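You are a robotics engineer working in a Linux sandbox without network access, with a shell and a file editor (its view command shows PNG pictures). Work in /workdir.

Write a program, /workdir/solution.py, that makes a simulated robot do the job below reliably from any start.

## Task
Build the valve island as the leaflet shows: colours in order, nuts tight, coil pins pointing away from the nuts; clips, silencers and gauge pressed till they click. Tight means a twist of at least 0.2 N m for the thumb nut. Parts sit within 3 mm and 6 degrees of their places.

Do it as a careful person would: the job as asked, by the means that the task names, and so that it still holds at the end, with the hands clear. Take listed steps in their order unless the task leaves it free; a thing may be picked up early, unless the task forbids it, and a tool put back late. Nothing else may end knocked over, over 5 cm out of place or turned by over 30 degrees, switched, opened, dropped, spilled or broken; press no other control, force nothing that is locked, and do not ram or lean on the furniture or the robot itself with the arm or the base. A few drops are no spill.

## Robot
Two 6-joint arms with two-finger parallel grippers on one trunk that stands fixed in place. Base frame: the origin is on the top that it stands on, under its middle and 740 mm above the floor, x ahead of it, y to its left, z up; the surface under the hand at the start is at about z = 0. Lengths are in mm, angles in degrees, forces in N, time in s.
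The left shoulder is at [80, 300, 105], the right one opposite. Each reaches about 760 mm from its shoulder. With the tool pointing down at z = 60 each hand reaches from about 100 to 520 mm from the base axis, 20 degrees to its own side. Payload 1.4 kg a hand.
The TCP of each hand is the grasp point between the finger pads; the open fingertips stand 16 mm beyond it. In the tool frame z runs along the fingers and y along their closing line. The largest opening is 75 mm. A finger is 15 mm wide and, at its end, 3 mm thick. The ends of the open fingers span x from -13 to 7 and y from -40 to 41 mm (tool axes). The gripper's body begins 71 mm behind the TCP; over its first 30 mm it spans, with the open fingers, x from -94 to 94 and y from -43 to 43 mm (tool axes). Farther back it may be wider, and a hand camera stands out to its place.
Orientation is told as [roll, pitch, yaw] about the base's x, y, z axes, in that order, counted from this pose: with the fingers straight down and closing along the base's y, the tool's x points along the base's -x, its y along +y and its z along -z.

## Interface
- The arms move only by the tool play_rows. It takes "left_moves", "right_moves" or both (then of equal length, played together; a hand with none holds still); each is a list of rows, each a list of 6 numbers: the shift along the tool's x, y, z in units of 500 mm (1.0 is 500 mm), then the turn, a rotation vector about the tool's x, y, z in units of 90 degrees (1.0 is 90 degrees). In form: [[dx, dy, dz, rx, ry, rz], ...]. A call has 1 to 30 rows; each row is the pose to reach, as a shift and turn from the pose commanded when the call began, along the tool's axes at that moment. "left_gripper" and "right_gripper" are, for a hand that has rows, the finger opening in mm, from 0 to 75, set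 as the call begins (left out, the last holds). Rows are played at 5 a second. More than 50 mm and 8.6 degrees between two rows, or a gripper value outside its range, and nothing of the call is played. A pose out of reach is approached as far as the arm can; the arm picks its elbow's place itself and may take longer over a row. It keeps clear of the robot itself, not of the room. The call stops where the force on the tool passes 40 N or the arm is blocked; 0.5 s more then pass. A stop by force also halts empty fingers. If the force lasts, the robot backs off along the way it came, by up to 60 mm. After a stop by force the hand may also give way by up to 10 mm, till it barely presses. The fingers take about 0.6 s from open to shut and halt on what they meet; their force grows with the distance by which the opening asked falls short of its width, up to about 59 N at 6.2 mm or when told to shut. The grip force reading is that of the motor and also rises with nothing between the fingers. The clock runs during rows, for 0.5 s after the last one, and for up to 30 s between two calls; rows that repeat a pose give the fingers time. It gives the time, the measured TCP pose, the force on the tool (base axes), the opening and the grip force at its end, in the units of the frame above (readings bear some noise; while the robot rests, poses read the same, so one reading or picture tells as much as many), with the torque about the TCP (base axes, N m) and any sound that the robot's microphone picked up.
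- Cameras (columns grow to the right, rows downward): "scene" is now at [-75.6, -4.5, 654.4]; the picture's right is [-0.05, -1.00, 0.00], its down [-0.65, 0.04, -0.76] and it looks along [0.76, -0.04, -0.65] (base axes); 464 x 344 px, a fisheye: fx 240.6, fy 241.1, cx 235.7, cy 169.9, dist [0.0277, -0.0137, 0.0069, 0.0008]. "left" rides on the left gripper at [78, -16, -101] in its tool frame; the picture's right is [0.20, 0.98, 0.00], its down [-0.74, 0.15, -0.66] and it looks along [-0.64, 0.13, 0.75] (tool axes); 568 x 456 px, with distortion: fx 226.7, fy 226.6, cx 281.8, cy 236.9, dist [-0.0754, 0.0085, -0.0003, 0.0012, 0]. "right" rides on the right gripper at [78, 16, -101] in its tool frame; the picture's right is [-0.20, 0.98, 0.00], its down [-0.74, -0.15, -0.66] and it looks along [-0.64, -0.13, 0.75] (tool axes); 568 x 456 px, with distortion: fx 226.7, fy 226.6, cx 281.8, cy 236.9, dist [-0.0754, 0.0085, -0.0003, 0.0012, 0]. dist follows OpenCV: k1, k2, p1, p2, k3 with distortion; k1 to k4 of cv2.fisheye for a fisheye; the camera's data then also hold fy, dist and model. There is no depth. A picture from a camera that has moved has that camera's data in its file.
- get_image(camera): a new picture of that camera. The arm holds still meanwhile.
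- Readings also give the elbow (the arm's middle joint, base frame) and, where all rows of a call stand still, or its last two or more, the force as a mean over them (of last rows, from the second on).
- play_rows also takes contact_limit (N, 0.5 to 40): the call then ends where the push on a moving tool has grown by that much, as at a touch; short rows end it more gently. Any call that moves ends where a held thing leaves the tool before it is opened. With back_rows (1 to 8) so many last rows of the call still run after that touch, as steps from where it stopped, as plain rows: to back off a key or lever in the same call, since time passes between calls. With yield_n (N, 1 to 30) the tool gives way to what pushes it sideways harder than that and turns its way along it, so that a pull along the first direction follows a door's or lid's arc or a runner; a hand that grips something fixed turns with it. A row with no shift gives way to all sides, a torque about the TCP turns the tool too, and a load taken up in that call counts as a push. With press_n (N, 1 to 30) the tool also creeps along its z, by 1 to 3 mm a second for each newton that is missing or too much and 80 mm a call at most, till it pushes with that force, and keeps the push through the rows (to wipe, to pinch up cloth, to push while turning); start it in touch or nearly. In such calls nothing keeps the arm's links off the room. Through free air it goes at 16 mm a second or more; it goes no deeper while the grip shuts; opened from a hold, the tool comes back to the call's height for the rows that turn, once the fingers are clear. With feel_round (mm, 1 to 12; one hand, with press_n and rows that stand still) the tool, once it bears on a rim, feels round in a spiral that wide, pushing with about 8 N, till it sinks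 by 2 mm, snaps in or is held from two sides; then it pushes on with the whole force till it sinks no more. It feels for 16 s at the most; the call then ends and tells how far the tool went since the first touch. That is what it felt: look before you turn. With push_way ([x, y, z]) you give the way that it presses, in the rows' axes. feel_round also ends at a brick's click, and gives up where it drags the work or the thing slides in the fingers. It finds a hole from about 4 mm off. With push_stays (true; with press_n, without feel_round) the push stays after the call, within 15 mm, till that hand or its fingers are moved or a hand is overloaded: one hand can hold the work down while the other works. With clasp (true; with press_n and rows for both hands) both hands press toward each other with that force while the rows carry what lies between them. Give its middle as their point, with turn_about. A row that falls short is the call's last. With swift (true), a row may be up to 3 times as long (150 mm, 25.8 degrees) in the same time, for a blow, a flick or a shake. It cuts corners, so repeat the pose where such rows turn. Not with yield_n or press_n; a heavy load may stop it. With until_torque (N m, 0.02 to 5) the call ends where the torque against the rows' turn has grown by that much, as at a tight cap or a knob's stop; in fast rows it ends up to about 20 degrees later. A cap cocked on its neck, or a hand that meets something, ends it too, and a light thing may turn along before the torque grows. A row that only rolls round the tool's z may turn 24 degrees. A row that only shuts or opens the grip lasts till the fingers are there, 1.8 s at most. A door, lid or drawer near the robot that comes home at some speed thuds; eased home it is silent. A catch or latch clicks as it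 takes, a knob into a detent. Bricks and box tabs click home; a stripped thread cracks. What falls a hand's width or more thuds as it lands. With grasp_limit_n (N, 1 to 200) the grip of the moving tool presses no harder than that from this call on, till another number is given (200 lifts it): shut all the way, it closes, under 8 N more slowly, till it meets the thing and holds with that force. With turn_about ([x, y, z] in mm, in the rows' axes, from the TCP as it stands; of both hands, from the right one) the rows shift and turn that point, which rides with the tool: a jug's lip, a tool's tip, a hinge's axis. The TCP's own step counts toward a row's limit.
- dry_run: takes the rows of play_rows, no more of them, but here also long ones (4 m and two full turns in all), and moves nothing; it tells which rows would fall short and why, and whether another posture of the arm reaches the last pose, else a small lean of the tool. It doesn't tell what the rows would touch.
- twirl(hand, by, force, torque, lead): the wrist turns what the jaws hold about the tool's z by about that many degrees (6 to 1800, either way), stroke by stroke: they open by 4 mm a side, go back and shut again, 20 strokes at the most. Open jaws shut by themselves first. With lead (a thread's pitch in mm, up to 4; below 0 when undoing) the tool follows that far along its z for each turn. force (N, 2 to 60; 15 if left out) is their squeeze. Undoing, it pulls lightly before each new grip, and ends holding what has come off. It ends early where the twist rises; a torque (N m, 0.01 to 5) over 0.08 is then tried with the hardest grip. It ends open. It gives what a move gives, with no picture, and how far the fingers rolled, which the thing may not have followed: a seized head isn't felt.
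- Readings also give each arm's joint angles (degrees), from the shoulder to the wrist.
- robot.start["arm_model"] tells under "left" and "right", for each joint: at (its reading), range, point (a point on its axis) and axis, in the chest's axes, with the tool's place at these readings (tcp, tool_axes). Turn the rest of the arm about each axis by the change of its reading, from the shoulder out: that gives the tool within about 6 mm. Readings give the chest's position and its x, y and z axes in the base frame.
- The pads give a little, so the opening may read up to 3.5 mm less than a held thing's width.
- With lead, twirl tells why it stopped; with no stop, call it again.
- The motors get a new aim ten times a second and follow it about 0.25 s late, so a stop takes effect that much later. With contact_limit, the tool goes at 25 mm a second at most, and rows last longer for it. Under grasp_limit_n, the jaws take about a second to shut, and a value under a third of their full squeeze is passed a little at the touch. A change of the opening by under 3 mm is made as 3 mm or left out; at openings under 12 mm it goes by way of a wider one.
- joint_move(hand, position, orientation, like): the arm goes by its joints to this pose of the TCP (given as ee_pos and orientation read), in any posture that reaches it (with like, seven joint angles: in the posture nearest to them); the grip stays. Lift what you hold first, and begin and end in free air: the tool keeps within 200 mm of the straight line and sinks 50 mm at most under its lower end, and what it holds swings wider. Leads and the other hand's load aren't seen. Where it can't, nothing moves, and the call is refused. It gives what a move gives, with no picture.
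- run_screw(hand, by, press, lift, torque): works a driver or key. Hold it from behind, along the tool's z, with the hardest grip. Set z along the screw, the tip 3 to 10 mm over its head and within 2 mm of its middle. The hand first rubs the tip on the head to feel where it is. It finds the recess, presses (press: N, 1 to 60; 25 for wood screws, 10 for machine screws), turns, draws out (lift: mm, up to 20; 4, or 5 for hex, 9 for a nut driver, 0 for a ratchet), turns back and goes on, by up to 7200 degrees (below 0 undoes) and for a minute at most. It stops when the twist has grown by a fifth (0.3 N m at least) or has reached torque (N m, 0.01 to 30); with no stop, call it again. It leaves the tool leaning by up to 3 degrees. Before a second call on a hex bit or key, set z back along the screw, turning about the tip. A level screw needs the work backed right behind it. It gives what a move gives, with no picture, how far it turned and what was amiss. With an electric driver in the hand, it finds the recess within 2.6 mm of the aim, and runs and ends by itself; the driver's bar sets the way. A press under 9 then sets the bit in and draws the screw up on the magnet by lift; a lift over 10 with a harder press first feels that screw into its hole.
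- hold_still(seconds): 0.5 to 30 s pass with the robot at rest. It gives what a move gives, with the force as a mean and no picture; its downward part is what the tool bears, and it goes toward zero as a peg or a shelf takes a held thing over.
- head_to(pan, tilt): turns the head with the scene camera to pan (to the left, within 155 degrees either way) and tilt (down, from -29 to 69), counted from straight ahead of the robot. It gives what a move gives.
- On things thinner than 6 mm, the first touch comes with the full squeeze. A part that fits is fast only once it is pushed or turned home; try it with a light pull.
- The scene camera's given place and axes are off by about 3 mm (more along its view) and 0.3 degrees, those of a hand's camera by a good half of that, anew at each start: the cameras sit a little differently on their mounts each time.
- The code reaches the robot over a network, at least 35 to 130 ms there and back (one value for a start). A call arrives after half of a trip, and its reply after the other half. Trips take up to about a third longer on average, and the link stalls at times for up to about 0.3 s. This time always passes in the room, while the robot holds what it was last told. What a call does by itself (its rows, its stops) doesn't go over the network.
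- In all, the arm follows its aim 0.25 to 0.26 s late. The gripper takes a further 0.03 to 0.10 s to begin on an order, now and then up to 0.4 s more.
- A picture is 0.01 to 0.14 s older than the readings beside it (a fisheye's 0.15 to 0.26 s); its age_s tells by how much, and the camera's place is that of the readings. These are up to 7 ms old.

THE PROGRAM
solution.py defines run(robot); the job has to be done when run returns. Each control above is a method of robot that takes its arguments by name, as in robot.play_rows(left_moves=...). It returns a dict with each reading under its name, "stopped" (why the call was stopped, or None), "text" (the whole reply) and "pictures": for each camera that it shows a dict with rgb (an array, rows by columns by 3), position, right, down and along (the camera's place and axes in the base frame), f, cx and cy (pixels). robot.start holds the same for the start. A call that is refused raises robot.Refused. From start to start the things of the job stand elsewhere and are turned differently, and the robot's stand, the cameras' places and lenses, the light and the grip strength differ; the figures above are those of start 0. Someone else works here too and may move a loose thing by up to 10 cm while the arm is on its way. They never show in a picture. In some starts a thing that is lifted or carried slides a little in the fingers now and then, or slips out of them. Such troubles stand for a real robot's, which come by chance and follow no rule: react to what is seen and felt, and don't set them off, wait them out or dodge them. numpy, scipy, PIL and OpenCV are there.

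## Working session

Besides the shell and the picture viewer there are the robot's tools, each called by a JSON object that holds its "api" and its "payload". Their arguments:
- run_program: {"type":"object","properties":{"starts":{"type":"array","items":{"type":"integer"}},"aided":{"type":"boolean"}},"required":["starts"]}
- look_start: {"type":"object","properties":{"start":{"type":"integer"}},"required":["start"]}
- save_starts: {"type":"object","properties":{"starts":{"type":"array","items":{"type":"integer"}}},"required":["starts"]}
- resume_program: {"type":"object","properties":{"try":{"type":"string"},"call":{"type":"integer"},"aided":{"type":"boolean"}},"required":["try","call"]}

Start 0 reads:
time: 0.0
left_ee_pos: [399.3, 292.0, 117.7]
left_orientation: [-1.1, -0.1, 0.4]
left_force: [0.2, -0.4, 0.0]
left_wrist_torque: [-0.03, -0.03, 0.0]
left_width: 75.0
left_gripper_force: 0.1
left_joint angles: [0.7, 24.9, 0.0, 75.8, 79.2, 88.9, 1.1]
left_elbow: [191.0, 297.8, 344.9]
right_ee_pos: [186.0, -524.4, 122.6]
right_orientation: [0.9, 1.5, -0.9]
right_force: [0.0, -0.5, -0.1]
right_wrist_torque: [0.0, 0.05, -0.02]
right_width: 75.0
right_gripper_force: 0.0
right_joint angles: [-52.6, 3.6, 0.0, 101.7, 76.3, 90.6, -51.7]
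right_elbow: [81.9, -329.0, 369.1]
chest position: [0.1, -0.0, 105.0]
chest axes: [[1.0, 0.0, 0.0], [0.0, 1.0, 0.0], [0.0, 0.0, 1.0]]
head pan, tilt: [-3.1, 40.6]
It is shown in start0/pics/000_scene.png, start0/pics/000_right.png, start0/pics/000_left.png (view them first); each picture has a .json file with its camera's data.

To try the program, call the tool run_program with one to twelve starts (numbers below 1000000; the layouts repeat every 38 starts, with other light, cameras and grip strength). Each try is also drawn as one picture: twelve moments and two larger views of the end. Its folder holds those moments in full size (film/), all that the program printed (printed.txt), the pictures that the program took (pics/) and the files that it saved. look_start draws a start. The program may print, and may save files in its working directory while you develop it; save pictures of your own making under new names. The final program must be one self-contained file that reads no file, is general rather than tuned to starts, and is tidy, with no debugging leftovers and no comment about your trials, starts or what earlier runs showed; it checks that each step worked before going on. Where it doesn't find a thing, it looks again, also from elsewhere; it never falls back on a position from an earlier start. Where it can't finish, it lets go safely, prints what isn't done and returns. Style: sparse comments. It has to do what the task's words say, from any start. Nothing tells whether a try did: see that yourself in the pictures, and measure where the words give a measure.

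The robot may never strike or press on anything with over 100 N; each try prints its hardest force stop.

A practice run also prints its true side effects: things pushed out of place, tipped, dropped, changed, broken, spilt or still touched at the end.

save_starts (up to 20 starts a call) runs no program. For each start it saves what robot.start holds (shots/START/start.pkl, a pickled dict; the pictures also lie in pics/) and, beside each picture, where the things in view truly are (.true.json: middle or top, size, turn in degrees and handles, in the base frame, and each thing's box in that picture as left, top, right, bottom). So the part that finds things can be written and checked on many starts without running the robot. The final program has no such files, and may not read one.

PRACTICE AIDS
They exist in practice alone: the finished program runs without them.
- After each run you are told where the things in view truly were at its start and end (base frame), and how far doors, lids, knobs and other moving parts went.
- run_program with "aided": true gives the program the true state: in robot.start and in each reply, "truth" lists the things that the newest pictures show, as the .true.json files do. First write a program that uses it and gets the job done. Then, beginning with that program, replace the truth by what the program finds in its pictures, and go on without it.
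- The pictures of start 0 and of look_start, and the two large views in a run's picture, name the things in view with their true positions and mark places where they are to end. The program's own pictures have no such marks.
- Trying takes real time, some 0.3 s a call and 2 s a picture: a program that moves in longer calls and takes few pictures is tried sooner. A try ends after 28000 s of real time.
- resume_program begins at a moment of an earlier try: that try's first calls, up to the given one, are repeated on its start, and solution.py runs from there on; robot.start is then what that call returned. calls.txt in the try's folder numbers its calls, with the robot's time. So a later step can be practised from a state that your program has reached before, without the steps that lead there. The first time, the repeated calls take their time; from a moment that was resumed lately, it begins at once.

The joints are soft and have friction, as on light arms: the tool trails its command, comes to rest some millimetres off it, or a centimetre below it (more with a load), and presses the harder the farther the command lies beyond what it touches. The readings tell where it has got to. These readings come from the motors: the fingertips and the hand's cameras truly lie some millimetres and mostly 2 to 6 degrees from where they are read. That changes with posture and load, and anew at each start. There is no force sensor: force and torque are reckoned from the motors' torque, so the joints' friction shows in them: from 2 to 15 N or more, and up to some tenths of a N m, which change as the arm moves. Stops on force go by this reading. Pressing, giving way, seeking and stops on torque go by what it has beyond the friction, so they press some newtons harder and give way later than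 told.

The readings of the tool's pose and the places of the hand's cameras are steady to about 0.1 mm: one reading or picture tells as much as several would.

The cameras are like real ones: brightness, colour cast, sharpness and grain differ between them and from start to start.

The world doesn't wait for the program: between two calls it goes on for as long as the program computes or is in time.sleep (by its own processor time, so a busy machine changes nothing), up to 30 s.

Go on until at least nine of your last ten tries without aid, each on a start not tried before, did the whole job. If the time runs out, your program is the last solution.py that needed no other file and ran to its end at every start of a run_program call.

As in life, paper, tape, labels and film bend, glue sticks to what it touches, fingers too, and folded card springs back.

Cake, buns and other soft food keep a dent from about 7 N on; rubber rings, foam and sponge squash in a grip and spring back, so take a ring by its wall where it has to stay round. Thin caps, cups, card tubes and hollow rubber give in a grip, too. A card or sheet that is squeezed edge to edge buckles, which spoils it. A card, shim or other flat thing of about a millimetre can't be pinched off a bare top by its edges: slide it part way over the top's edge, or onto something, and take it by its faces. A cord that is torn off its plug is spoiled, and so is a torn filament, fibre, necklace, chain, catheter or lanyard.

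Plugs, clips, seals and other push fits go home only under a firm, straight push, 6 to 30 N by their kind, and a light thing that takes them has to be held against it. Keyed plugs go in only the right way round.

```bash
cd /workdir; ls -laR . | head -50; cat start0/pics/*.json; nproc; free -g; python3 -c "import cv2, scipy, numpy; print(cv2.__version__, scipy.__version__, numpy.__version__)"
```

```text
.:
total 16
drwxr-xr-x  4 agent agent 4096 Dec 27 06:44 .
drwxr-xr-x 22 root  root  4096 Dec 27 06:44 ..
drwxr-xr-x  2 agent agent 4096 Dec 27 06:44 pics
drwxr-xr-x  3 agent agent 4096 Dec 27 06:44 start0

./pics:
total 8
drwxr-xr-x 2 agent agent 4096 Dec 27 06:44 .
drwxr-xr-x 4 agent agent 4096 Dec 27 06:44 ..

./start0:
total 12
drwxr-xr-x 3 agent agent 4096 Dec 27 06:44 .
drwxr-xr-x 4 agent agent 4096 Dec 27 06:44 ..
drwxr-xr-x 2 agent agent 4096 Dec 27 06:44 pics

./start0/pics:
total 956
drwxr-xr-x 2 agent agent   4096 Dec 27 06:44 .
drwxr-xr-x 3 agent agent   4096 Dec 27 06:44 ..
-rw-r--r-- 1 agent agent    275 Jan  1  1970 000_left.json
-rw-r--r-- 1 agent agent 375639 Jan  1  1970 000_left.png
-rw-r--r-- 1 agent agent    275 Jan  1  1970 000_right.json
-rw-r--r-- 1 agent agent 324908 Jan  1  1970 000_right.png
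-rw-r--r-- 1 agent agent    271 Jan  1  1970 000_scene.json
-rw-r--r-- 1 agent agent 250510 Jan  1  1970 000_scene.png
{"position": [321.5, 277.5, 219.2], "right": [-0.2111, 0.9773, -0.0184], "down": [0.7364, 0.1715, 0.6545], "along": [0.6428, 0.1246, -0.7559], "f": 226.7, "cx": 281.8, "cy": 236.9, "fy": 226.6, "dist": [-0.0754, 0.0085, -0.0003, 0.0012, 0], "model": "radial", "age_s": 0.018}{"position": [112.0, -508.4, 225.4], "right": [0.2169, 0.9762, 0.0097], "down": [0.753, -0.1737, 0.6347], "along": [0.6212, -0.1303, -0.7727], "f": 226.7, "cx": 281.8, "cy": 236.9, "fy": 226.6, "dist": [-0.0754, 0.0085, -0.0003, 0.0012, 0], "model": "radial", "age_s": 0.034}{"position": [-75.6, -4.5, 654.4], "right": [-0.0539, -0.9985, 0.0], "down": [-0.6505, 0.0351, -0.7587], "along": [0.7576, -0.0409, -0.6514], "f": 240.6, "cx": 235.7, "cy": 169.9, "fy": 241.1, "dist": [0.0277, -0.0137, 0.0069, 0.0008], "model": "fisheye", "age_s": 0.227}2
               total        used        free      shared  buff/cache   available
Mem:               3           0           3           0           0           3
Swap:              0           0           0
4.12.0 1.16.1 2.3.5
```

View /workdir/start0/pics/000_scene.png

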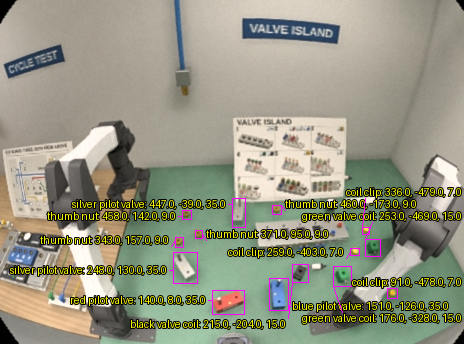

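View /workdir/start0/pics/000_right.png

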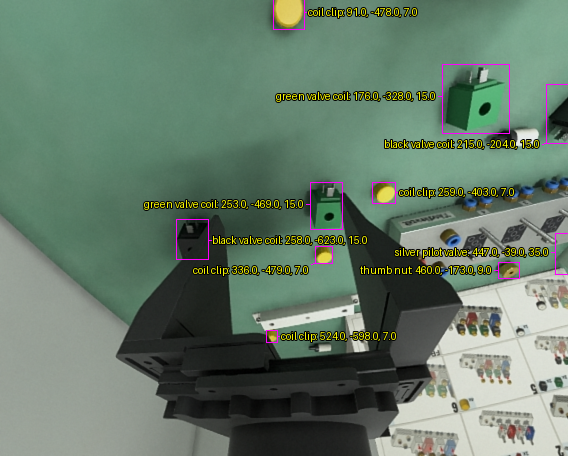

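View /workdir/start0/pics/000_left.png

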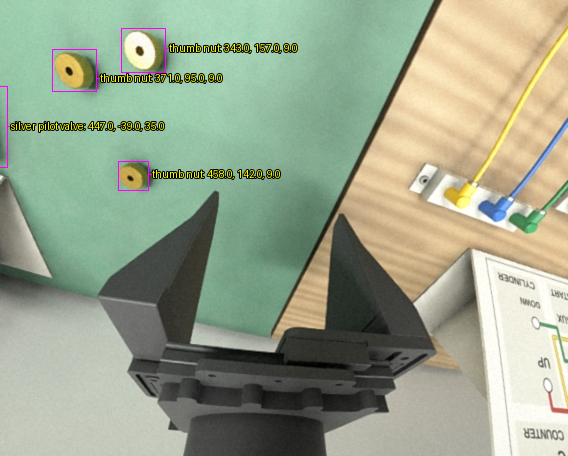

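{"api": "save_starts", "payload": {"starts": [0,1,2,3,4,5,6,7,8,9,10,11,12,13,14,15,16,17,18,19]}}

```text
shots/0: start.pkl, pics/000_scene.true.json, pics/000_right.true.json, pics/000_left.true.json
shots/1: start.pkl, pics/000_scene.true.json, pics/000_right.true.json, pics/000_left.true.json
shots/2: start.pkl, pics/000_scene.true.json, pics/000_right.true.json, pics/000_left.true.json
shots/3: start.pkl, pics/000_scene.true.json, pics/000_right.true.json, pics/000_left.true.json
shots/4: start.pkl, pics/000_scene.true.json, pics/000_right.true.json, pics/000_left.true.json
shots/5: start.pkl, pics/000_scene.true.json, pics/000_right.true.json, pics/000_left.true.json
shots/6: start.pkl, pics/000_scene.true.json, pics/000_right.true.json, pics/000_left.true.json
shots/7: start.pkl, pics/000_scene.true.json, pics/000_right.true.json, pics/000_left.true.json
shots/8: start.pkl, pics/000_scene.true.json, pics/000_right.true.json, pics/000_left.true.json
shots/9: start.pkl, pics/000_scene.true.json, pics/000_right.true.json, pics/000_left.true.json
shots/10: start.pkl, pics/000_scene.true.json, pics/000_right.true.json, pics/000_left.true.json
shots/11: start.pkl, pics/000_scene.true.json, pics/000_right.true.json, pics/000_left.true.json
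shots/12: start.pkl, pics/000_scene.true.json, pics/000_right.true.json, pics/000_left.true.json
shots/13: start.pkl, pics/000_scene.true.json, pics/000_right.true.json, pics/000_left.true.json
shots/14: start.pkl, pics/000_scene.true.json, pics/000_right.true.json, pics/000_left.true.json
shots/15: start.pkl, pics/000_scene.true.json, pics/000_right.true.json, pics/000_left.true.json
shots/16: start.pkl, pics/000_scene.true.json, pics/000_right.true.json, pics/000_left.true.json
shots/17: start.pkl, pics/000_scene.true.json, pics/000_right.true.json, pics/000_left.true.json
shots/18: start.pkl, pics/000_scene.true.json, pics/000_right.true.json, pics/000_left.true.json
shots/19: start.pkl, pics/000_scene.true.json, pics/000_right.true.json, pics/000_left.true.json
```

```bash
cd /workdir; ls -R shots/0; cat shots/0/pics/*.true.json; python3 -c "
import pickle
s=pickle.load(open('shots/0/start.pkl','rb'))
for k,v in s.items():
    if k=='pictures':
        for c,p in v.items(): print(c,{a:(b if a!='rgb' else b.shape) for a,b in p.items()})
    else: print(k,repr(v))
"
```

```text
shots/0:
pics
start.pkl

shots/0/pics:
000_left.json
000_left.png
000_left.true.json
000_right.json
000_right.png
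000_right.true.json
000_scene.json
000_scene.png
000_scene.true.json
{"time_s": 0.0, "things": [{"name": "blue pilot valve", "centre": [151.0, -126.0, 35.0], "size": [76.0, 32.0, 69.0], "yaw": -3.0, "tilt": 0, "foot_top_z": [0.0, 69.0]}, {"name": "black valve coil", "centre": [258.0, -623.0, 15.0], "size": [44.0, 28.0, 30.0], "yaw": 164.0, "tilt": 0, "foot_top_z": [0.0, 30.0]}, {"name": "silver pilot valve", "centre": [447.0, -39.0, 35.0], "size": [76.0, 32.0, 69.0], "yaw": -11.0, "tilt": 0, "foot_top_z": [0.0, 69.0], "box": [-24, 86, 7, 167]}, {"name": "green valve coil", "centre": [253.0, -469.0, 15.0], "size": [44.0, 28.0, 30.0], "yaw": 168.0, "tilt": 0, "foot_top_z": [0.0, 30.0]}, {"name": "red pilot valve", "centre": [140.0, 8.0, 35.0], "size": [76.0, 32.0, 69.0], "yaw": 110.0, "tilt": 0, "foot_top_z": [0.0, 69.0]}, {"name": "green valve coil", "centre": [176.0, -328.0, 15.0], "size": [44.0, 28.0, 30.0], "yaw": -175.0, "tilt": 0, "foot_top_z": [0.0, 30.0]}, {"name": "silver pilot valve", "centre": [248.0, 130.0, 35.0], "size": [76.0, 32.0, 69.0], "yaw": 33.0, "tilt": 0, "foot_top_z": [0.0, 69.0]}, {"name": "black valve coil", "centre": [215.0, -204.0, 15.0], "size": [44.0, 28.0, 30.0], "yaw": -37.0, "tilt": 0, "foot_top_z": [0.0, 30.0]}, {"name": "thumb nut", "centre": [460.0, -173.0, 9.0], "size": [26.0, 26.0, 18.0], "yaw": -77.0, "tilt": 0, "foot_top_z": [0.0, 18.0]}, {"name": "coil clip", "centre": [524.0, -598.0, 7.0], "size": [20.0, 20.0, 14.0], "yaw": 18.0, "tilt": 0, "foot_top_z": [0.0, 14.0]}, {"name": "thumb nut", "centre": [371.0, 95.0, 9.0], "size": [26.0, 26.0, 18.0], "yaw": 24.0, "tilt": 0, "foot_top_z": [0.0, 18.0], "box": [52, 49, 96, 91]}, {"name": "coil clip", "centre": [91.0, -478.0, 7.0], "size": [20.0, 20.0, 14.0], "yaw": -97.0, "tilt": 0, "foot_top_z":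 [0.0, 14.0]}, {"name": "thumb nut", "centre": [343.0, 157.0, 9.0], "size": [26.0, 26.0, 18.0], "yaw": -2.0, "tilt": 0, "foot_top_z": [0.0, 18.0], "box": [121, 28, 165, 72]}, {"name": "coil clip", "centre": [336.0, -479.0, 7.0], "size": [20.0, 20.0, 14.0], "yaw": -22.0, "tilt": 0, "foot_top_z": [0.0, 14.0]}, {"name": "thumb nut", "centre": [458.0, 142.0, 9.0], "size": [26.0, 26.0, 18.0], "yaw": 28.0, "tilt": 0, "foot_top_z": [0.0, 18.0], "box": [118, 161, 148, 190]}, {"name": "coil clip", "centre": [259.0, -403.0, 7.0], "size": [20.0, 20.0, 14.0], "yaw": 46.0, "tilt": 0, "foot_top_z": [0.0, 14.0]}]}{"time_s": 0.0, "things": [{"name": "blue pilot valve", "centre": [151.0, -126.0, 35.0], "size": [76.0, 32.0, 69.0], "yaw": -3.0, "tilt": 0, "foot_top_z": [0.0, 69.0]}, {"name": "black valve coil", "centre": [258.0, -623.0, 15.0], "size": [44.0, 28.0, 30.0], "yaw": 164.0, "tilt": 0, "foot_top_z": [0.0, 30.0], "box": [176, 219, 208, 259]}, {"name": "silver pilot valve", "centre": [447.0, -39.0, 35.0], "size": [76.0, 32.0, 69.0], "yaw": -11.0, "tilt": 0, "foot_top_z": [0.0, 69.0], "box": [555, 233, 593, 274]}, {"name": "green valve coil", "centre": [253.0, -469.0, 15.0], "size": [44.0, 28.0, 30.0], "yaw": 168.0, "tilt": 0, "foot_top_z": [0.0, 30.0], "box": [310, 182, 342, 229]}, {"name": "red pilot valve", "centre": [140.0, 8.0, 35.0], "size": [76.0, 32.0, 69.0], "yaw": 110.0, "tilt": 0, "foot_top_z": [0.0, 69.0]}, {"name": "green valve coil", "centre": [176.0, -328.0, 15.0], "size": [44.0, 28.0, 30.0], "yaw": -175.0, "tilt": 0, "foot_top_z": [0.0, 30.0], "box": [442, 64, 509, 133]}, {"name": "silver pilot valve", "centre": [248.0, 130.0, 35.0], "size": [76.0, 32.0, 69.0], "yaw": 33.0, "tilt": 0, "foot_top_z": [0.0, 69.0]}, {"name": "black valve coil", "centre": [215.0, -204.0,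 15.0], "size": [44.0, 28.0, 30.0], "yaw": -37.0, "tilt": 0, "foot_top_z": [0.0, 30.0], "box": [546, 84, 591, 143]}, {"name": "thumb nut", "centre": [460.0, -173.0, 9.0], "size": [26.0, 26.0, 18.0], "yaw": -77.0, "tilt": 0, "foot_top_z": [0.0, 18.0], "box": [498, 262, 519, 278]}, {"name": "coil clip", "centre": [524.0, -598.0, 7.0], "size": [20.0, 20.0, 14.0], "yaw": 18.0, "tilt": 0, "foot_top_z": [0.0, 14.0], "box": [266, 330, 277, 342]}, {"name": "thumb nut", "centre": [371.0, 95.0, 9.0], "size": [26.0, 26.0, 18.0], "yaw": 24.0, "tilt": 0, "foot_top_z": [0.0, 18.0]}, {"name": "coil clip", "centre": [91.0, -478.0, 7.0], "size": [20.0, 20.0, 14.0], "yaw": -97.0, "tilt": 0, "foot_top_z": [0.0, 14.0], "box": [273, -10, 304, 29]}, {"name": "thumb nut", "centre": [343.0, 157.0, 9.0], "size": [26.0, 26.0, 18.0], "yaw": -2.0, "tilt": 0, "foot_top_z": [0.0, 18.0]}, {"name": "coil clip", "centre": [336.0, -479.0, 7.0], "size": [20.0, 20.0, 14.0], "yaw": -22.0, "tilt": 0, "foot_top_z": [0.0, 14.0], "box": [315, 246, 332, 263]}, {"name": "thumb nut", "centre": [458.0, 142.0, 9.0], "size": [26.0, 26.0, 18.0], "yaw": 28.0, "tilt": 0, "foot_top_z": [0.0, 18.0]}, {"name": "coil clip", "centre": [259.0, -403.0, 7.0], "size": [20.0, 20.0, 14.0], "yaw": 46.0, "tilt": 0, "foot_top_z": [0.0, 14.0], "box": [372, 182, 395, 203]}]}{"time_s": 0.0, "things": [{"name": "blue pilot valve", "centre": [151.0, -126.0, 35.0], "size": [76.0, 32.0, 69.0], "yaw": -3.0, "tilt": 0, "foot_top_z": [0.0, 69.0], "box": [269, 278, 288, 310]}, {"name": "black valve coil", "centre": [258.0, -623.0, 15.0], "size": [44.0, 28.0, 30.0], "yaw": 164.0, "tilt": 0, "foot_top_z": [0.0, 30.0]}, {"name": "silver pilot valve", "centre": [447.0, -39.0, 35.0], "size": [76.0, 32.0, 69.0], "yaw": -11.0, "tilt": 0, "foot_top_z":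 [0.0, 69.0], "box": [232, 198, 245, 227]}, {"name": "green valve coil", "centre": [253.0, -469.0, 15.0], "size": [44.0, 28.0, 30.0], "yaw": 168.0, "tilt": 0, "foot_top_z": [0.0, 30.0], "box": [365, 239, 380, 256]}, {"name": "red pilot valve", "centre": [140.0, 8.0, 35.0], "size": [76.0, 32.0, 69.0], "yaw": 110.0, "tilt": 0, "foot_top_z": [0.0, 69.0], "box": [212, 290, 244, 314]}, {"name": "green valve coil", "centre": [176.0, -328.0, 15.0], "size": [44.0, 28.0, 30.0], "yaw": -175.0, "tilt": 0, "foot_top_z": [0.0, 30.0], "box": [333, 266, 351, 286]}, {"name": "silver pilot valve", "centre": [248.0, 130.0, 35.0], "size": [76.0, 32.0, 69.0], "yaw": 33.0, "tilt": 0, "foot_top_z": [0.0, 69.0], "box": [173, 252, 197, 283]}, {"name": "black valve coil", "centre": [215.0, -204.0, 15.0], "size": [44.0, 28.0, 30.0], "yaw": -37.0, "tilt": 0, "foot_top_z": [0.0, 30.0], "box": [292, 264, 308, 282]}, {"name": "thumb nut", "centre": [460.0, -173.0, 9.0], "size": [26.0, 26.0, 18.0], "yaw": -77.0, "tilt": 0, "foot_top_z": [0.0, 18.0], "box": [272, 205, 281, 214]}, {"name": "coil clip", "centre": [524.0, -598.0, 7.0], "size": [20.0, 20.0, 14.0], "yaw": 18.0, "tilt": 0, "foot_top_z": [0.0, 14.0]}, {"name": "thumb nut", "centre": [371.0, 95.0, 9.0], "size": [26.0, 26.0, 18.0], "yaw": 24.0, "tilt": 0, "foot_top_z": [0.0, 18.0], "box": [195, 230, 202, 238]}, {"name": "coil clip", "centre": [91.0, -478.0, 7.0], "size": [20.0, 20.0, 14.0], "yaw": -97.0, "tilt": 0, "foot_top_z": [0.0, 14.0], "box": [387, 288, 397, 298]}, {"name": "thumb nut", "centre": [343.0, 157.0, 9.0], "size": [26.0, 26.0, 18.0], "yaw": -2.0, "tilt": 0, "foot_top_z": [0.0, 18.0], "box": [175, 237, 183, 247]}, {"name": "coil clip", "centre": [336.0, -479.0, 7.0], "size": [20.0, 20.0, 14.0], "yaw": -22.0, "tilt": 0, "foot_top_z":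 [0.0, 14.0], "box": [362, 227, 369, 234]}, {"name": "thumb nut", "centre": [458.0, 142.0, 9.0], "size": [26.0, 26.0, 18.0], "yaw": 28.0, "tilt": 0, "foot_top_z": [0.0, 18.0], "box": [182, 210, 191, 219]}, {"name": "coil clip", "centre": [259.0, -403.0, 7.0], "size": [20.0, 20.0, 14.0], "yaw": 46.0, "tilt": 0, "foot_top_z": [0.0, 14.0], "box": [350, 248, 359, 255]}]}stopped None
text 'time: 0.0\nleft_ee_pos: [399.3, 292.0, 117.7]\nleft_orientation: [-1.1, -0.1, 0.4]\nleft_force: [0.2, -0.4, 0.0]\nleft_wrist_torque: [-0.03, -0.03, 0.0]\nleft_width: 75.0\nleft_gripper_force: 0.1\nleft_joint angles: [0.7, 24.9, 0.0, 75.8, 79.2, 88.9, 1.1]\nleft_elbow: [191.0, 297.8, 344.9]\nright_ee_pos: [186.0, -524.4, 122.6]\nright_orientation: [0.9, 1.5, -0.9]\nright_force: [0.0, -0.5, -0.1]\nright_wrist_torque: [0.0, 0.05, -0.02]\nright_width: 75.0\nright_gripper_force: 0.0\nright_joint angles: [-52.6, 3.6, 0.0, 101.7, 76.3, 90.6, -51.7]\nright_elbow: [81.9, -329.0, 369.1]\nchest position: [0.1, -0.0, 105.0]\nchest axes: [[1.0, 0.0, 0.0], [0.0, 1.0, 0.0], [0.0, 0.0, 1.0]]\nhead pan, tilt: [-3.1, 40.6]'
time 0.0
left_ee_pos [399.3, 292.0, 117.7]
left_orientation [-1.1, -0.1, 0.4]
left_force [0.2, -0.4, 0.0]
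left_wrist_torque [-0.03, -0.03, 0.0]
left_width 75.0
left_gripper_force 0.1
left_joint angles [0.7, 24.9, 0.0, 75.8, 79.2, 88.9, 1.1]
left_elbow [191.0, 297.8, 344.9]
right_ee_pos [186.0, -524.4, 122.6]
right_orientation [0.9, 1.5, -0.9]
right_force [0.0, -0.5, -0.1]
right_wrist_torque [0.0, 0.05, -0.02]
right_width 75.0
right_gripper_force 0.0
right_joint angles [-52.6, 3.6, 0.0, 101.7, 76.3, 90.6, -51.7]
right_elbow [81.9, -329.0, 369.1]
chest position [0.1, -0.0, 105.0]
chest axes [[1.0, 0.0, 0.0], [0.0, 1.0, 0.0], [0.0, 0.0, 1.0]]
head pan, tilt [-3.1, 40.6]
scene {'position': array([-75.6,  -4.5, 654.4]), 'right': array([-0.0539, -0.9985,  0.    ]), 'down': array([-0.6505,  0.0351, -0.7587]), 'along': array([ 0.7576, -0.0409, -0.6514]), 'f': 240.6, 'cx': 235.7, 'cy': 169.9, 'fy': 241.1, 'dist': array([ 0.0277, -0.0137,  0.0069,  0.0008]), 'model': 'fisheye', 'age_s': 0.227, 'rgb': (344, 464, 3)}
right {'position': array([ 112. , -508.4,  225.4]), 'right': array([0.2169, 0.9762, 0.0097]), 'down': array([ 0.753 , -0.1737,  0.6347]), 'along': array([ 0.6212, -0.1303, -0.7727]), 'f': 226.7, 'cx': 281.8, 'cy': 236.9, 'fy': 226.6, 'dist': array([-0.0754,  0.0085, -0.0003,  0.0012,  0.    ]), 'model': 'radial', 'age_s': 0.034, 'rgb': (456, 568, 3)}
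left {'position': array([321.5, 277.5, 219.2]), 'right': array([-0.2111,  0.9773, -0.0184]), 'down': array([0.7364, 0.1715, 0.6545]), 'along': array([ 0.6428,  0.1246, -0.7559]), 'f': 226.7, 'cx': 281.8, 'cy': 236.9, 'fy': 226.6, 'dist': array([-0.0754,  0.0085, -0.0003,  0.0012,  0.    ]), 'model': 'radial', 'age_s': 0.018, 'rgb': (456, 568, 3)}
arm_model {'left': {'at': [0.67, 24.9, 0.0, 75.76, 79.2, 88.95, 1.08], 'range': [[-148.0, 173.0], [-88.0, 118.0], [0.0, 0.0], [2.0, 175.0], [-88.0, 88.0], [2.0, 178.0], [-118.0, 118.0]], 'point': [[60.0, 300.0, -40.9], [80.0, 299.7, 0.0], [80.0, 299.7, 0.0], [191.1, 298.4, 239.5], [443.0, 295.5, 253.2], [482.7, 295.0, 179.3], [443.2, 294.9, 143.9]], 'axis': [[0.0, 0.0, -1.0], [0.0117, 0.9999, 0.0], [0.0, 0.0, 0.0], [0.0117, 0.9999, 0.0], [0.0117, 0.9999, 0.0], [0.9999, -0.0117, 0.0025], [-0.0022, 0.0184, 0.9998]], 'slides': [False, False, False, False, False, False, False], 'tcp': [399.5, 292.1, 12.8], 'tool_axes': [[-1.0, -0.0072, -0.0021], [-0.0072, 0.9998, -0.0184], [0.0022, -0.0184, -0.9998]]}, 'right': {'at': [-52.55, 3.62, 0.0, 101.71, 76.27, 90.59, -51.67], 'range': [[-148.0, 173.0], [-88.0, 118.0], [0.0, 0.0], [2.0, 175.0], [-88.0, 88.0], [2.0, 178.0], [-118.0, 118.0]], 'point': [[60.0, -300.0, -40.9], [72.2, -315.9, 0.0], [72.2, -315.9, 0.0], [82.3, -329.1, 263.5], [235.6, -529.3, 256.6], [258.4, -559.0, 181.5], [233.5, -527.1, 147.3]], 'axis': [[0.0, 0.0, 1.0], [0.7939, 0.6081, 0.0], [0.0, 0.0, 0.0], [0.7939, 0.6081, 0.0], [0.7939, 0.6081, 0.0], [-0.6078, 0.7936, 0.0279], [-0.0251, 0.0159, -0.9996]], 'slides': [False, False, False, False, False, False, False], 'tcp': [186.2, -524.4, 17.5], 'tool_axes': [[-0.9996, 0.0151, 0.0253], [0.0155, 0.9998, 0.0155], [-0.0251, 0.0159, -0.9996]]}}
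```

{"api": "save_starts", "payload": {"starts": [20,21,22,23,24,25,26,27,28,29,30,31,32,33,34,35,36,37]}}

```text
shots/20: start.pkl, pics/000_scene.true.json, pics/000_right.true.json, pics/000_left.true.json
shots/21: start.pkl, pics/000_scene.true.json, pics/000_right.true.json, pics/000_left.true.json
shots/22: start.pkl, pics/000_scene.true.json, pics/000_right.true.json, pics/000_left.true.json
shots/23: start.pkl, pics/000_scene.true.json, pics/000_right.true.json, pics/000_left.true.json
shots/24: start.pkl, pics/000_scene.true.json, pics/000_right.true.json, pics/000_left.true.json
shots/25: start.pkl, pics/000_scene.true.json, pics/000_right.true.json, pics/000_left.true.json
shots/26: start.pkl, pics/000_scene.true.json, pics/000_right.true.json, pics/000_left.true.json
shots/27: start.pkl, pics/000_scene.true.json, pics/000_right.true.json, pics/000_left.true.json
shots/28: start.pkl, pics/000_scene.true.json, pics/000_right.true.json, pics/000_left.true.json
shots/29: start.pkl, pics/000_scene.true.json, pics/000_right.true.json, pics/000_left.true.json
shots/30: start.pkl, pics/000_scene.true.json, pics/000_right.true.json, pics/000_left.true.json
shots/31: start.pkl, pics/000_scene.true.json, pics/000_right.true.json, pics/000_left.true.json
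shots/32: start.pkl, pics/000_scene.true.json, pics/000_right.true.json, pics/000_left.true.json
shots/33: start.pkl, pics/000_scene.true.json, pics/000_right.true.json, pics/000_left.true.json
shots/34: start.pkl, pics/000_scene.true.json, pics/000_right.true.json, pics/000_left.true.json
shots/35: start.pkl, pics/000_scene.true.json, pics/000_right.true.json, pics/000_left.true.json
shots/36: start.pkl, pics/000_scene.true.json, pics/000_right.true.json, pics/000_left.true.json
shots/37: start.pkl, pics/000_scene.true.json, pics/000_right.true.json, pics/000_left.true.json
```

```bash
cd /workdir; mkdir -p v; cat > tools.py <<'E'
import pickle, json, numpy as np, cv2
def load(n): return pickle.load(open(f'/workdir/shots/{n}/start.pkl','rb'))
def save(name,img): cv2.imwrite(f'/workdir/v/{name}.png',cv2.cvtColor(img,cv2.COLOR_RGB2BGR))
def up(img,k): return cv2.resize(img,None,fx=k,fy=k,interpolation=cv2.INTER_CUBIC)
def grid(ims,n):
    h=max(i.shape[0] for i in ims); w=max(i.shape[1] for i in ims)
    R=(len(ims)+n-1)//n
    o=np.zeros((R*h,n*w,3),np.uint8)
    for k,i in enumerate(ims): o[(k//n)*h:(k//n)*h+i.shape[0],(k%n)*w:(k%n)*w+i.shape[1]]=i
    return o
E
python3 -c "
from tools import *
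save('a',up(load(0)['pictures']['scene']['rgb'],3))
save('b',grid([load(i)['pictures']['scene']['rgb'] for i in range(1,13)],4))
"
```

```text
(no output)
```

View /workdir/v/a.png

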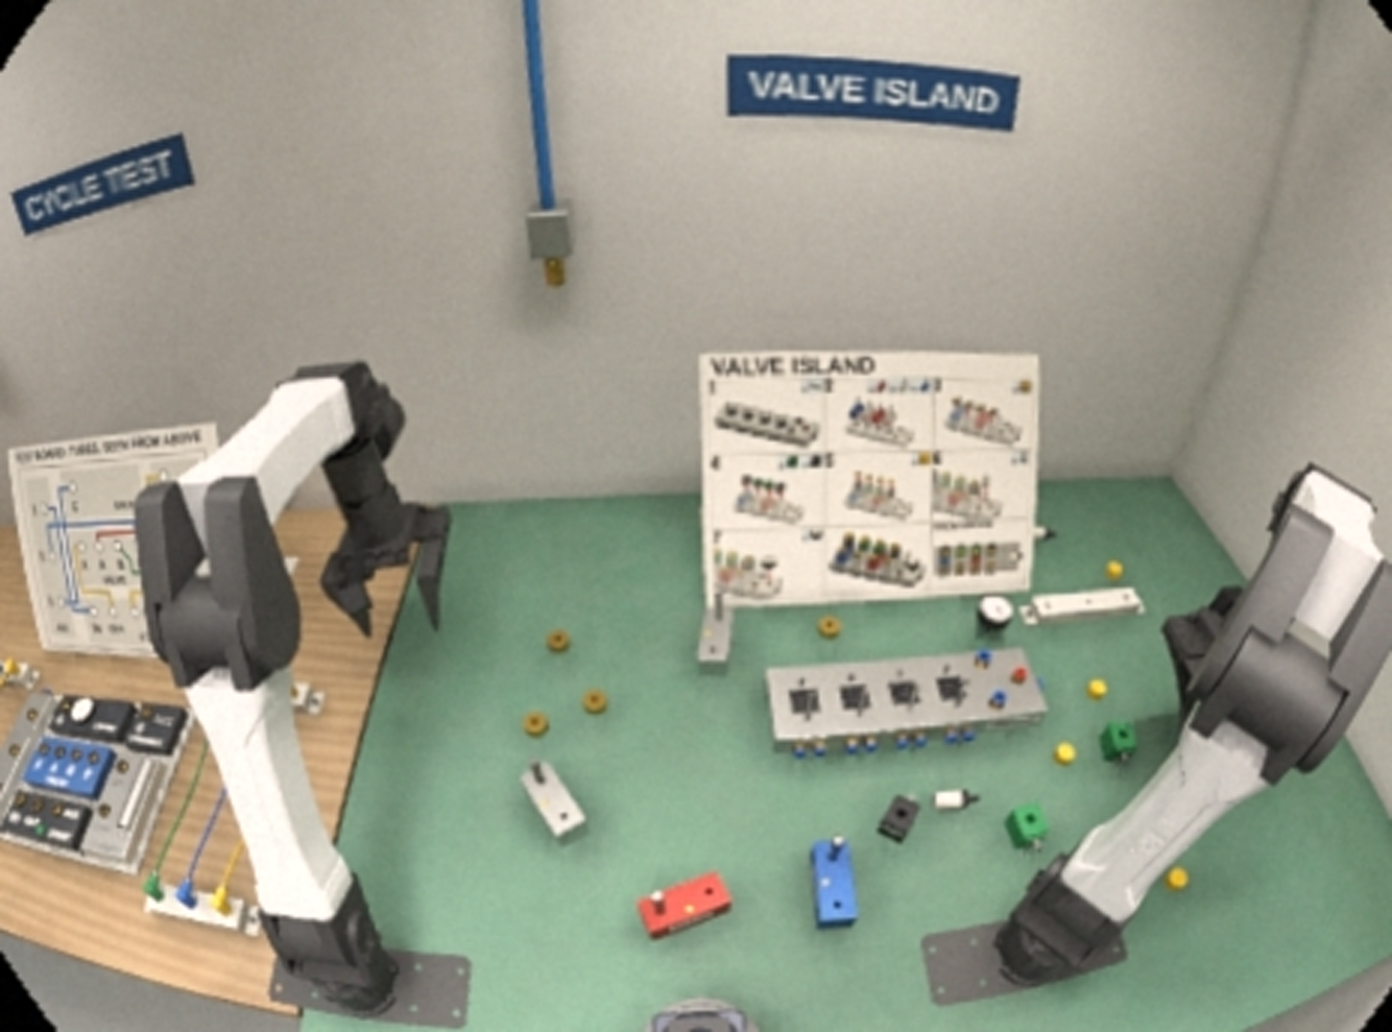

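View /workdir/v/b.png

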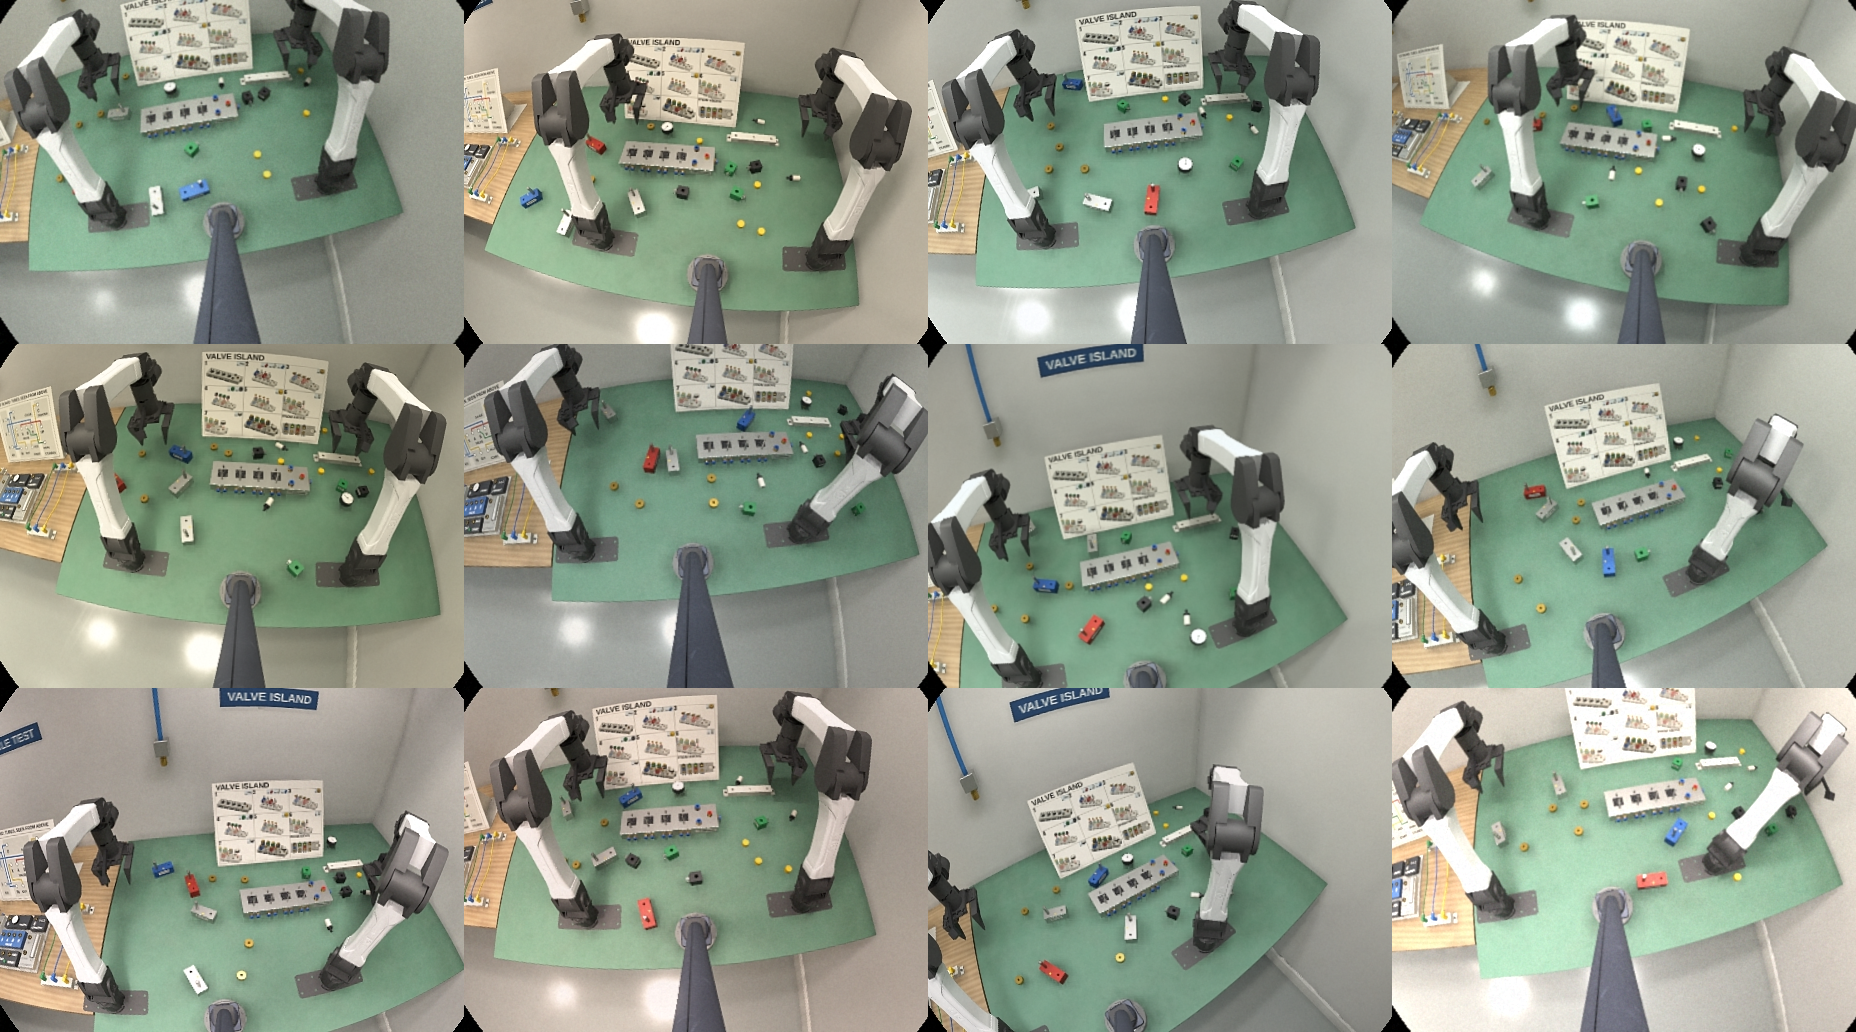

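```bash
cd /workdir; python3 -c "
from tools import *
import collections
names=collections.Counter()
for i in range(38):
    t=json.load(open(f'shots/{i}/pics/000_scene.true.json'))
    s=load(i)
    print(i,len(t['things']),s['left_ee_pos'],s['right_ee_pos'],s['head pan, tilt'],s['pictures']['scene']['position'], s['pictures']['scene']['f'],s['pictures']['left']['f'],s['pictures']['right']['f'],s['pictures']['left']['rgb'].shape)
    for x in t['things']: names[x['name'],tuple(x['size']),tuple(x.keys())]+=1
for k,v in names.items(): print(k,v)
"
```

```text
0 16 [399.3, 292.0, 117.7] [186.0, -524.4, 122.6] [-3.1, 40.6] [-75.6  -4.5 654.4] 240.6 226.7 226.7 (456, 568, 3)
1 16 [399.6, 293.5, 128.2] [398.0, -291.5, 121.9] [-10.1, 67.9] [-103.9  -10.   620. ] 240.6 226.7 226.7 (456, 568, 3)
2 16 [397.5, 292.8, 128.9] [399.6, -292.5, 130.5] [6.0, 56.7] [-90.1   7.3 632.5] 240.6 226.7 226.7 (456, 568, 3)
3 16 [400.2, 292.1, 115.3] [400.3, -292.8, 122.5] [-8.5, 63.1] [-97.6  -9.3 625.1] 240.6 226.7 226.7 (456, 568, 3)
4 16 [398.4, 292.7, 118.4] [399.0, -292.1, 122.9] [10.7, 59.7] [-94.1  12.5 628.9] 240.6 226.7 226.7 (456, 568, 3)
5 16 [398.8, 292.0, 115.0] [399.8, -293.4, 122.3] [4.0, 62.8] [-96.8   4.4 625.4] 240.6 226.7 226.7 (456, 568, 3)
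6 16 [398.7, 292.3, 114.5] [211.4, -510.7, 122.0] [-5.2, 68.8] [-104.3   -5.   619.2] 240.6 226.7 226.7 (456, 568, 3)
7 16 [400.0, 292.3, 118.5] [399.4, -291.9, 125.4] [-17.4, 44.8] [-82.2 -24.5 648.4] 240.6 226.7 226.7 (456, 568, 3)
8 16 [399.6, 293.0, 116.0] [152.4, -538.8, 121.0] [-21.6, 54.6] [-92.6 -26.6 635.1] 240.6 226.7 226.7 (456, 568, 3)
9 16 [400.0, 293.6, 113.9] [210.3, -512.7, 122.1] [-7.5, 44.5] [-79.  -10.8 648.7] 240.6 226.7 226.7 (456, 568, 3)
10 16 [399.4, 292.5, 115.9] [399.0, -292.1, 122.7] [-4.6, 63.1] [-97.2  -5.1 625.1] 240.6 226.7 226.7 (456, 568, 3)
11 16 [400.2, 291.5, 115.4] [231.4, -498.4, 121.5] [-35.6, 46.8] [-94.3 -47.  644.5] 240.6 226.7 226.7 (456, 568, 3)
12 16 [399.5, 291.8, 115.8] [191.0, -628.3, 116.2] [-12.4, 68.8] [-105.4  -12.1  619.2] 240.6 226.7 226.7 (456, 568, 3)
13 16 [399.2, 292.9, 116.6] [152.7, -540.2, 122.0] [-42.4, 54.4] [-106.3  -48.9  635.3] 240.6 226.7 226.7 (456, 568, 3)
14 16 [400.4, 291.8, 109.8] [399.8, -291.7, 124.3] [12.9, 59.7] [-94.7  14.9 628.9] 240.6 226.7 226.7 (456, 568, 3)
15 16 [398.5, 293.0, 115.7] [228.2, -500.9, 122.5] [-16.0, 55.4] [-91.1 -19.7 634.1] 240.6 226.7 226.7 (456, 568, 3)
16 16 [399.3, 292.3, 113.7] [401.0, -292.8, 122.7] [4.6, 55.7] [-88.8   5.7 633.8] 240.6 226.7 226.7 (456, 568, 3)
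17 16 [400.9, 292.2, 120.9] [397.8, -292.5, 126.5] [8.7, 48.7] [-82.7  11.9 642.9] 240.6 226.7 226.7 (456, 568, 3)
18 16 [397.8, 292.4, 115.0] [175.8, -528.7, 122.2] [-10.8, 51.2] [-85.5 -14.3 639.6] 240.6 226.7 226.7 (456, 568, 3)
19 16 [397.9, 293.1, 115.7] [188.3, -628.2, 116.4] [-22.3, 56.9] [-95.1 -26.7 632.3] 240.6 226.7 226.7 (456, 568, 3)
20 16 [398.1, 292.5, 115.5] [400.4, -292.6, 122.4] [19.8, 56.9] [-94.1  23.8 632.3] 240.6 226.7 226.7 (456, 568, 3)
21 16 [399.6, 291.6, 107.8] [398.6, -292.6, 133.7] [0.4, 51.3] [-8.430e+01  5.000e-01  6.394e+02] 240.6 226.7 226.7 (456, 568, 3)
22 16 [399.0, 292.2, 107.4] [398.7, -292.9, 130.1] [38.7, 68.8] [-116.4   35.   619.2] 240.6 226.7 226.7 (456, 568, 3)
23 16 [399.6, 293.0, 115.8] [257.6, -473.4, 122.0] [-17.5, 57.0] [-93.2 -21.  632.2] 240.6 226.7 226.7 (456, 568, 3)
24 16 [398.4, 292.2, 116.4] [270.4, -459.4, 122.7] [-1.5, 52.2] [-85.1  -1.9 638.2] 240.6 226.7 226.7 (456, 568, 3)
25 16 [400.3, 292.7, 115.6] [399.3, -293.0, 122.6] [-2.4, 50.5] [-83.5  -3.2 640.5] 240.6 226.7 226.7 (456, 568, 3)
26 16 [398.1, 292.2, 115.4] [399.1, -293.1, 122.1] [-34.5, 49.1] [-95.8 -44.1 642.4] 240.6 226.7 226.7 (456, 568, 3)
27 16 [399.5, 292.8, 114.3] [177.2, -530.6, 120.8] [-24.0, 53.6] [-92.9 -29.9 636.4] 240.6 226.7 226.7 (456, 568, 3)
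28 16 [400.7, 292.1, 115.8] [179.4, -527.6, 121.9] [-50.9, 68.8] [-124.8  -43.4  619.2] 240.6 226.7 226.7 (456, 568, 3)
29 16 [398.2, 292.4, 113.4] [201.7, -516.1, 121.9] [-29.9, 45.3] [-89.7 -40.4 647.6] 240.6 226.7 226.7 (456, 568, 3)
30 16 [400.4, 291.7, 115.2] [254.3, -476.2, 121.9] [-25.5, 68.8] [-109.5  -24.1  619.2] 240.6 226.7 226.7 (456, 568, 3)
31 16 [396.2, 292.6, 131.4] [272.1, -456.2, 125.5] [-3.0, 50.6] [-83.7  -4.  640.3] 240.6 226.7 226.7 (456, 568, 3)
32 16 [399.8, 293.5, 111.6] [399.3, -291.5, 122.2] [-43.7, 63.8] [-115.   -43.   624.3] 240.6 226.7 226.7 (456, 568, 3)
33 16 [399.2, 292.5, 115.9] [278.4, -452.1, 122.8] [-23.7, 58.0] [-96.9 -27.8 631. ] 240.6 226.7 226.7 (456, 568, 3)
34 16 [400.5, 292.0, 114.2] [400.7, -292.2, 122.4] [16.6, 44.2] [-81.5  23.4 649.2] 240.6 226.7 226.7 (456, 568, 3)
35 16 [400.5, 292.3, 115.5] [399.7, -292.6, 123.2] [-4.9, 48.9] [-82.3  -6.7 642.5] 240.6 226.7 226.7 (456, 568, 3)
36 16 [398.5, 293.2, 115.2] [99.9, -639.6, 121.3] [-14.8, 68.8] [-106.   -14.3  619.2] 240.6 226.7 226.7 (456, 568, 3)
37 16 [398.9, 292.2, 114.8] [400.6, -292.3, 122.6] [-1.7, 54.0] [-86.9  -2.2 635.9] 240.6 226.7 226.7 (456, 568, 3)
('blue pilot valve', (76.0, 32.0, 69.0), ('name', 'centre', 'size', 'yaw', 'tilt', 'foot_top_z', 'box')) 38
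('black valve coil', (44.0, 28.0, 30.0), ('name', 'centre', 'size', 'yaw', 'tilt', 'foot_top_z')) 6
('silver pilot valve', (76.0, 32.0, 69.0), ('name', 'centre', 'size', 'yaw', 'tilt', 'foot_top_z', 'box')) 73
('green valve coil', (44.0, 28.0, 30.0), ('name', 'centre', 'size', 'yaw', 'tilt', 'foot_top_z', 'box')) 65
('red pilot valve', (76.0, 32.0, 69.0), ('name', 'centre', 'size', 'yaw', 'tilt', 'foot_top_z', 'box')) 36
('black valve coil', (44.0, 28.0, 30.0), ('name', 'centre', 'size', 'yaw', 'tilt', 'foot_top_z', 'box')) 68
('thumb nut', (26.0, 26.0, 18.0), ('name', 'centre', 'size', 'yaw', 'tilt', 'foot_top_z', 'box')) 132
('coil clip', (20.0, 20.0, 14.0), ('name', 'centre', 'size', 'yaw', 'tilt', 'foot_top_z')) 71
('coil clip', (20.0, 20.0, 14.0), ('name', 'centre', 'size', 'yaw', 'tilt', 'foot_top_z', 'box')) 53
('plug-in silencer', (18.0, 18.0, 47.0), ('name', 'centre', 'size', 'yaw', 'tilt', 'foot_top_z', 'box')) 33
('thumb nut', (26.0, 26.0, 18.0), ('name', 'centre', 'size', 'yaw', 'tilt', 'foot_top_z')) 13
('silver pilot valve', (76.0, 32.0, 69.0), ('name', 'centre', 'size', 'yaw', 'tilt', 'foot_top_z')) 2
('plug-in silencer', (18.0, 18.0, 47.0), ('name', 'centre', 'size', 'yaw', 'tilt', 'foot_top_z')) 6
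('green valve coil', (44.0, 28.0, 30.0), ('name', 'centre', 'size', 'yaw', 'tilt', 'foot_top_z')) 7
('red pilot valve', (76.0, 32.0, 69.0), ('name', 'centre', 'size', 'yaw', 'tilt', 'foot_top_z')) 1
('pressure gauge', (42.0, 42.0, 43.0), ('name', 'centre', 'size', 'yaw', 'tilt', 'foot_top_z')) 3
('island manifold', (311.0, 101.0, 77.0), ('name', 'centre', 'size', 'yaw', 'tilt', 'foot_top_z', 'box')) 1
```

{"api": "look_start", "payload": {"start": 2}}

```text
time: 0.0
left_ee_pos: [397.5, 292.8, 128.9]
left_orientation: [-1.0, 0.3, 0.3]
left_force: [0.1, 0.1, -0.3]
left_wrist_torque: [-0.02, -0.01, -0.02]
left_width: 74.9
left_gripper_force: 0.1
left_joint angles: [0.6, 25.1, 0.0, 73.1, 82.1, 89.0, 0.9]
left_elbow: [192.0, 298.9, 343.8]
right_ee_pos: [399.6, -292.5, 130.5]
right_orientation: [1.2, -0.1, -0.5]
right_force: [-0.5, 1.0, 0.5]
right_wrist_torque: [0.06, -0.02, 0.0]
right_width: 74.9
right_gripper_force: 0.0
right_joint angles: [0.5, 25.2, 0.0, 72.4, 82.3, 88.8, 1.0]
right_elbow: [192.0, -298.9, 344.0]
chest position: [-0.1, -0.2, 104.8]
chest axes: [[1.0, 0.0, 0.0], [0.0, 1.0, 0.0], [0.0, 0.0, 1.0]]
head pan, tilt: [6.0, 56.7]
pictures: runs/003_start2/pics/000_scene.png, runs/003_start2/pics/000_right.png, runs/003_start2/pics/000_left.png
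```

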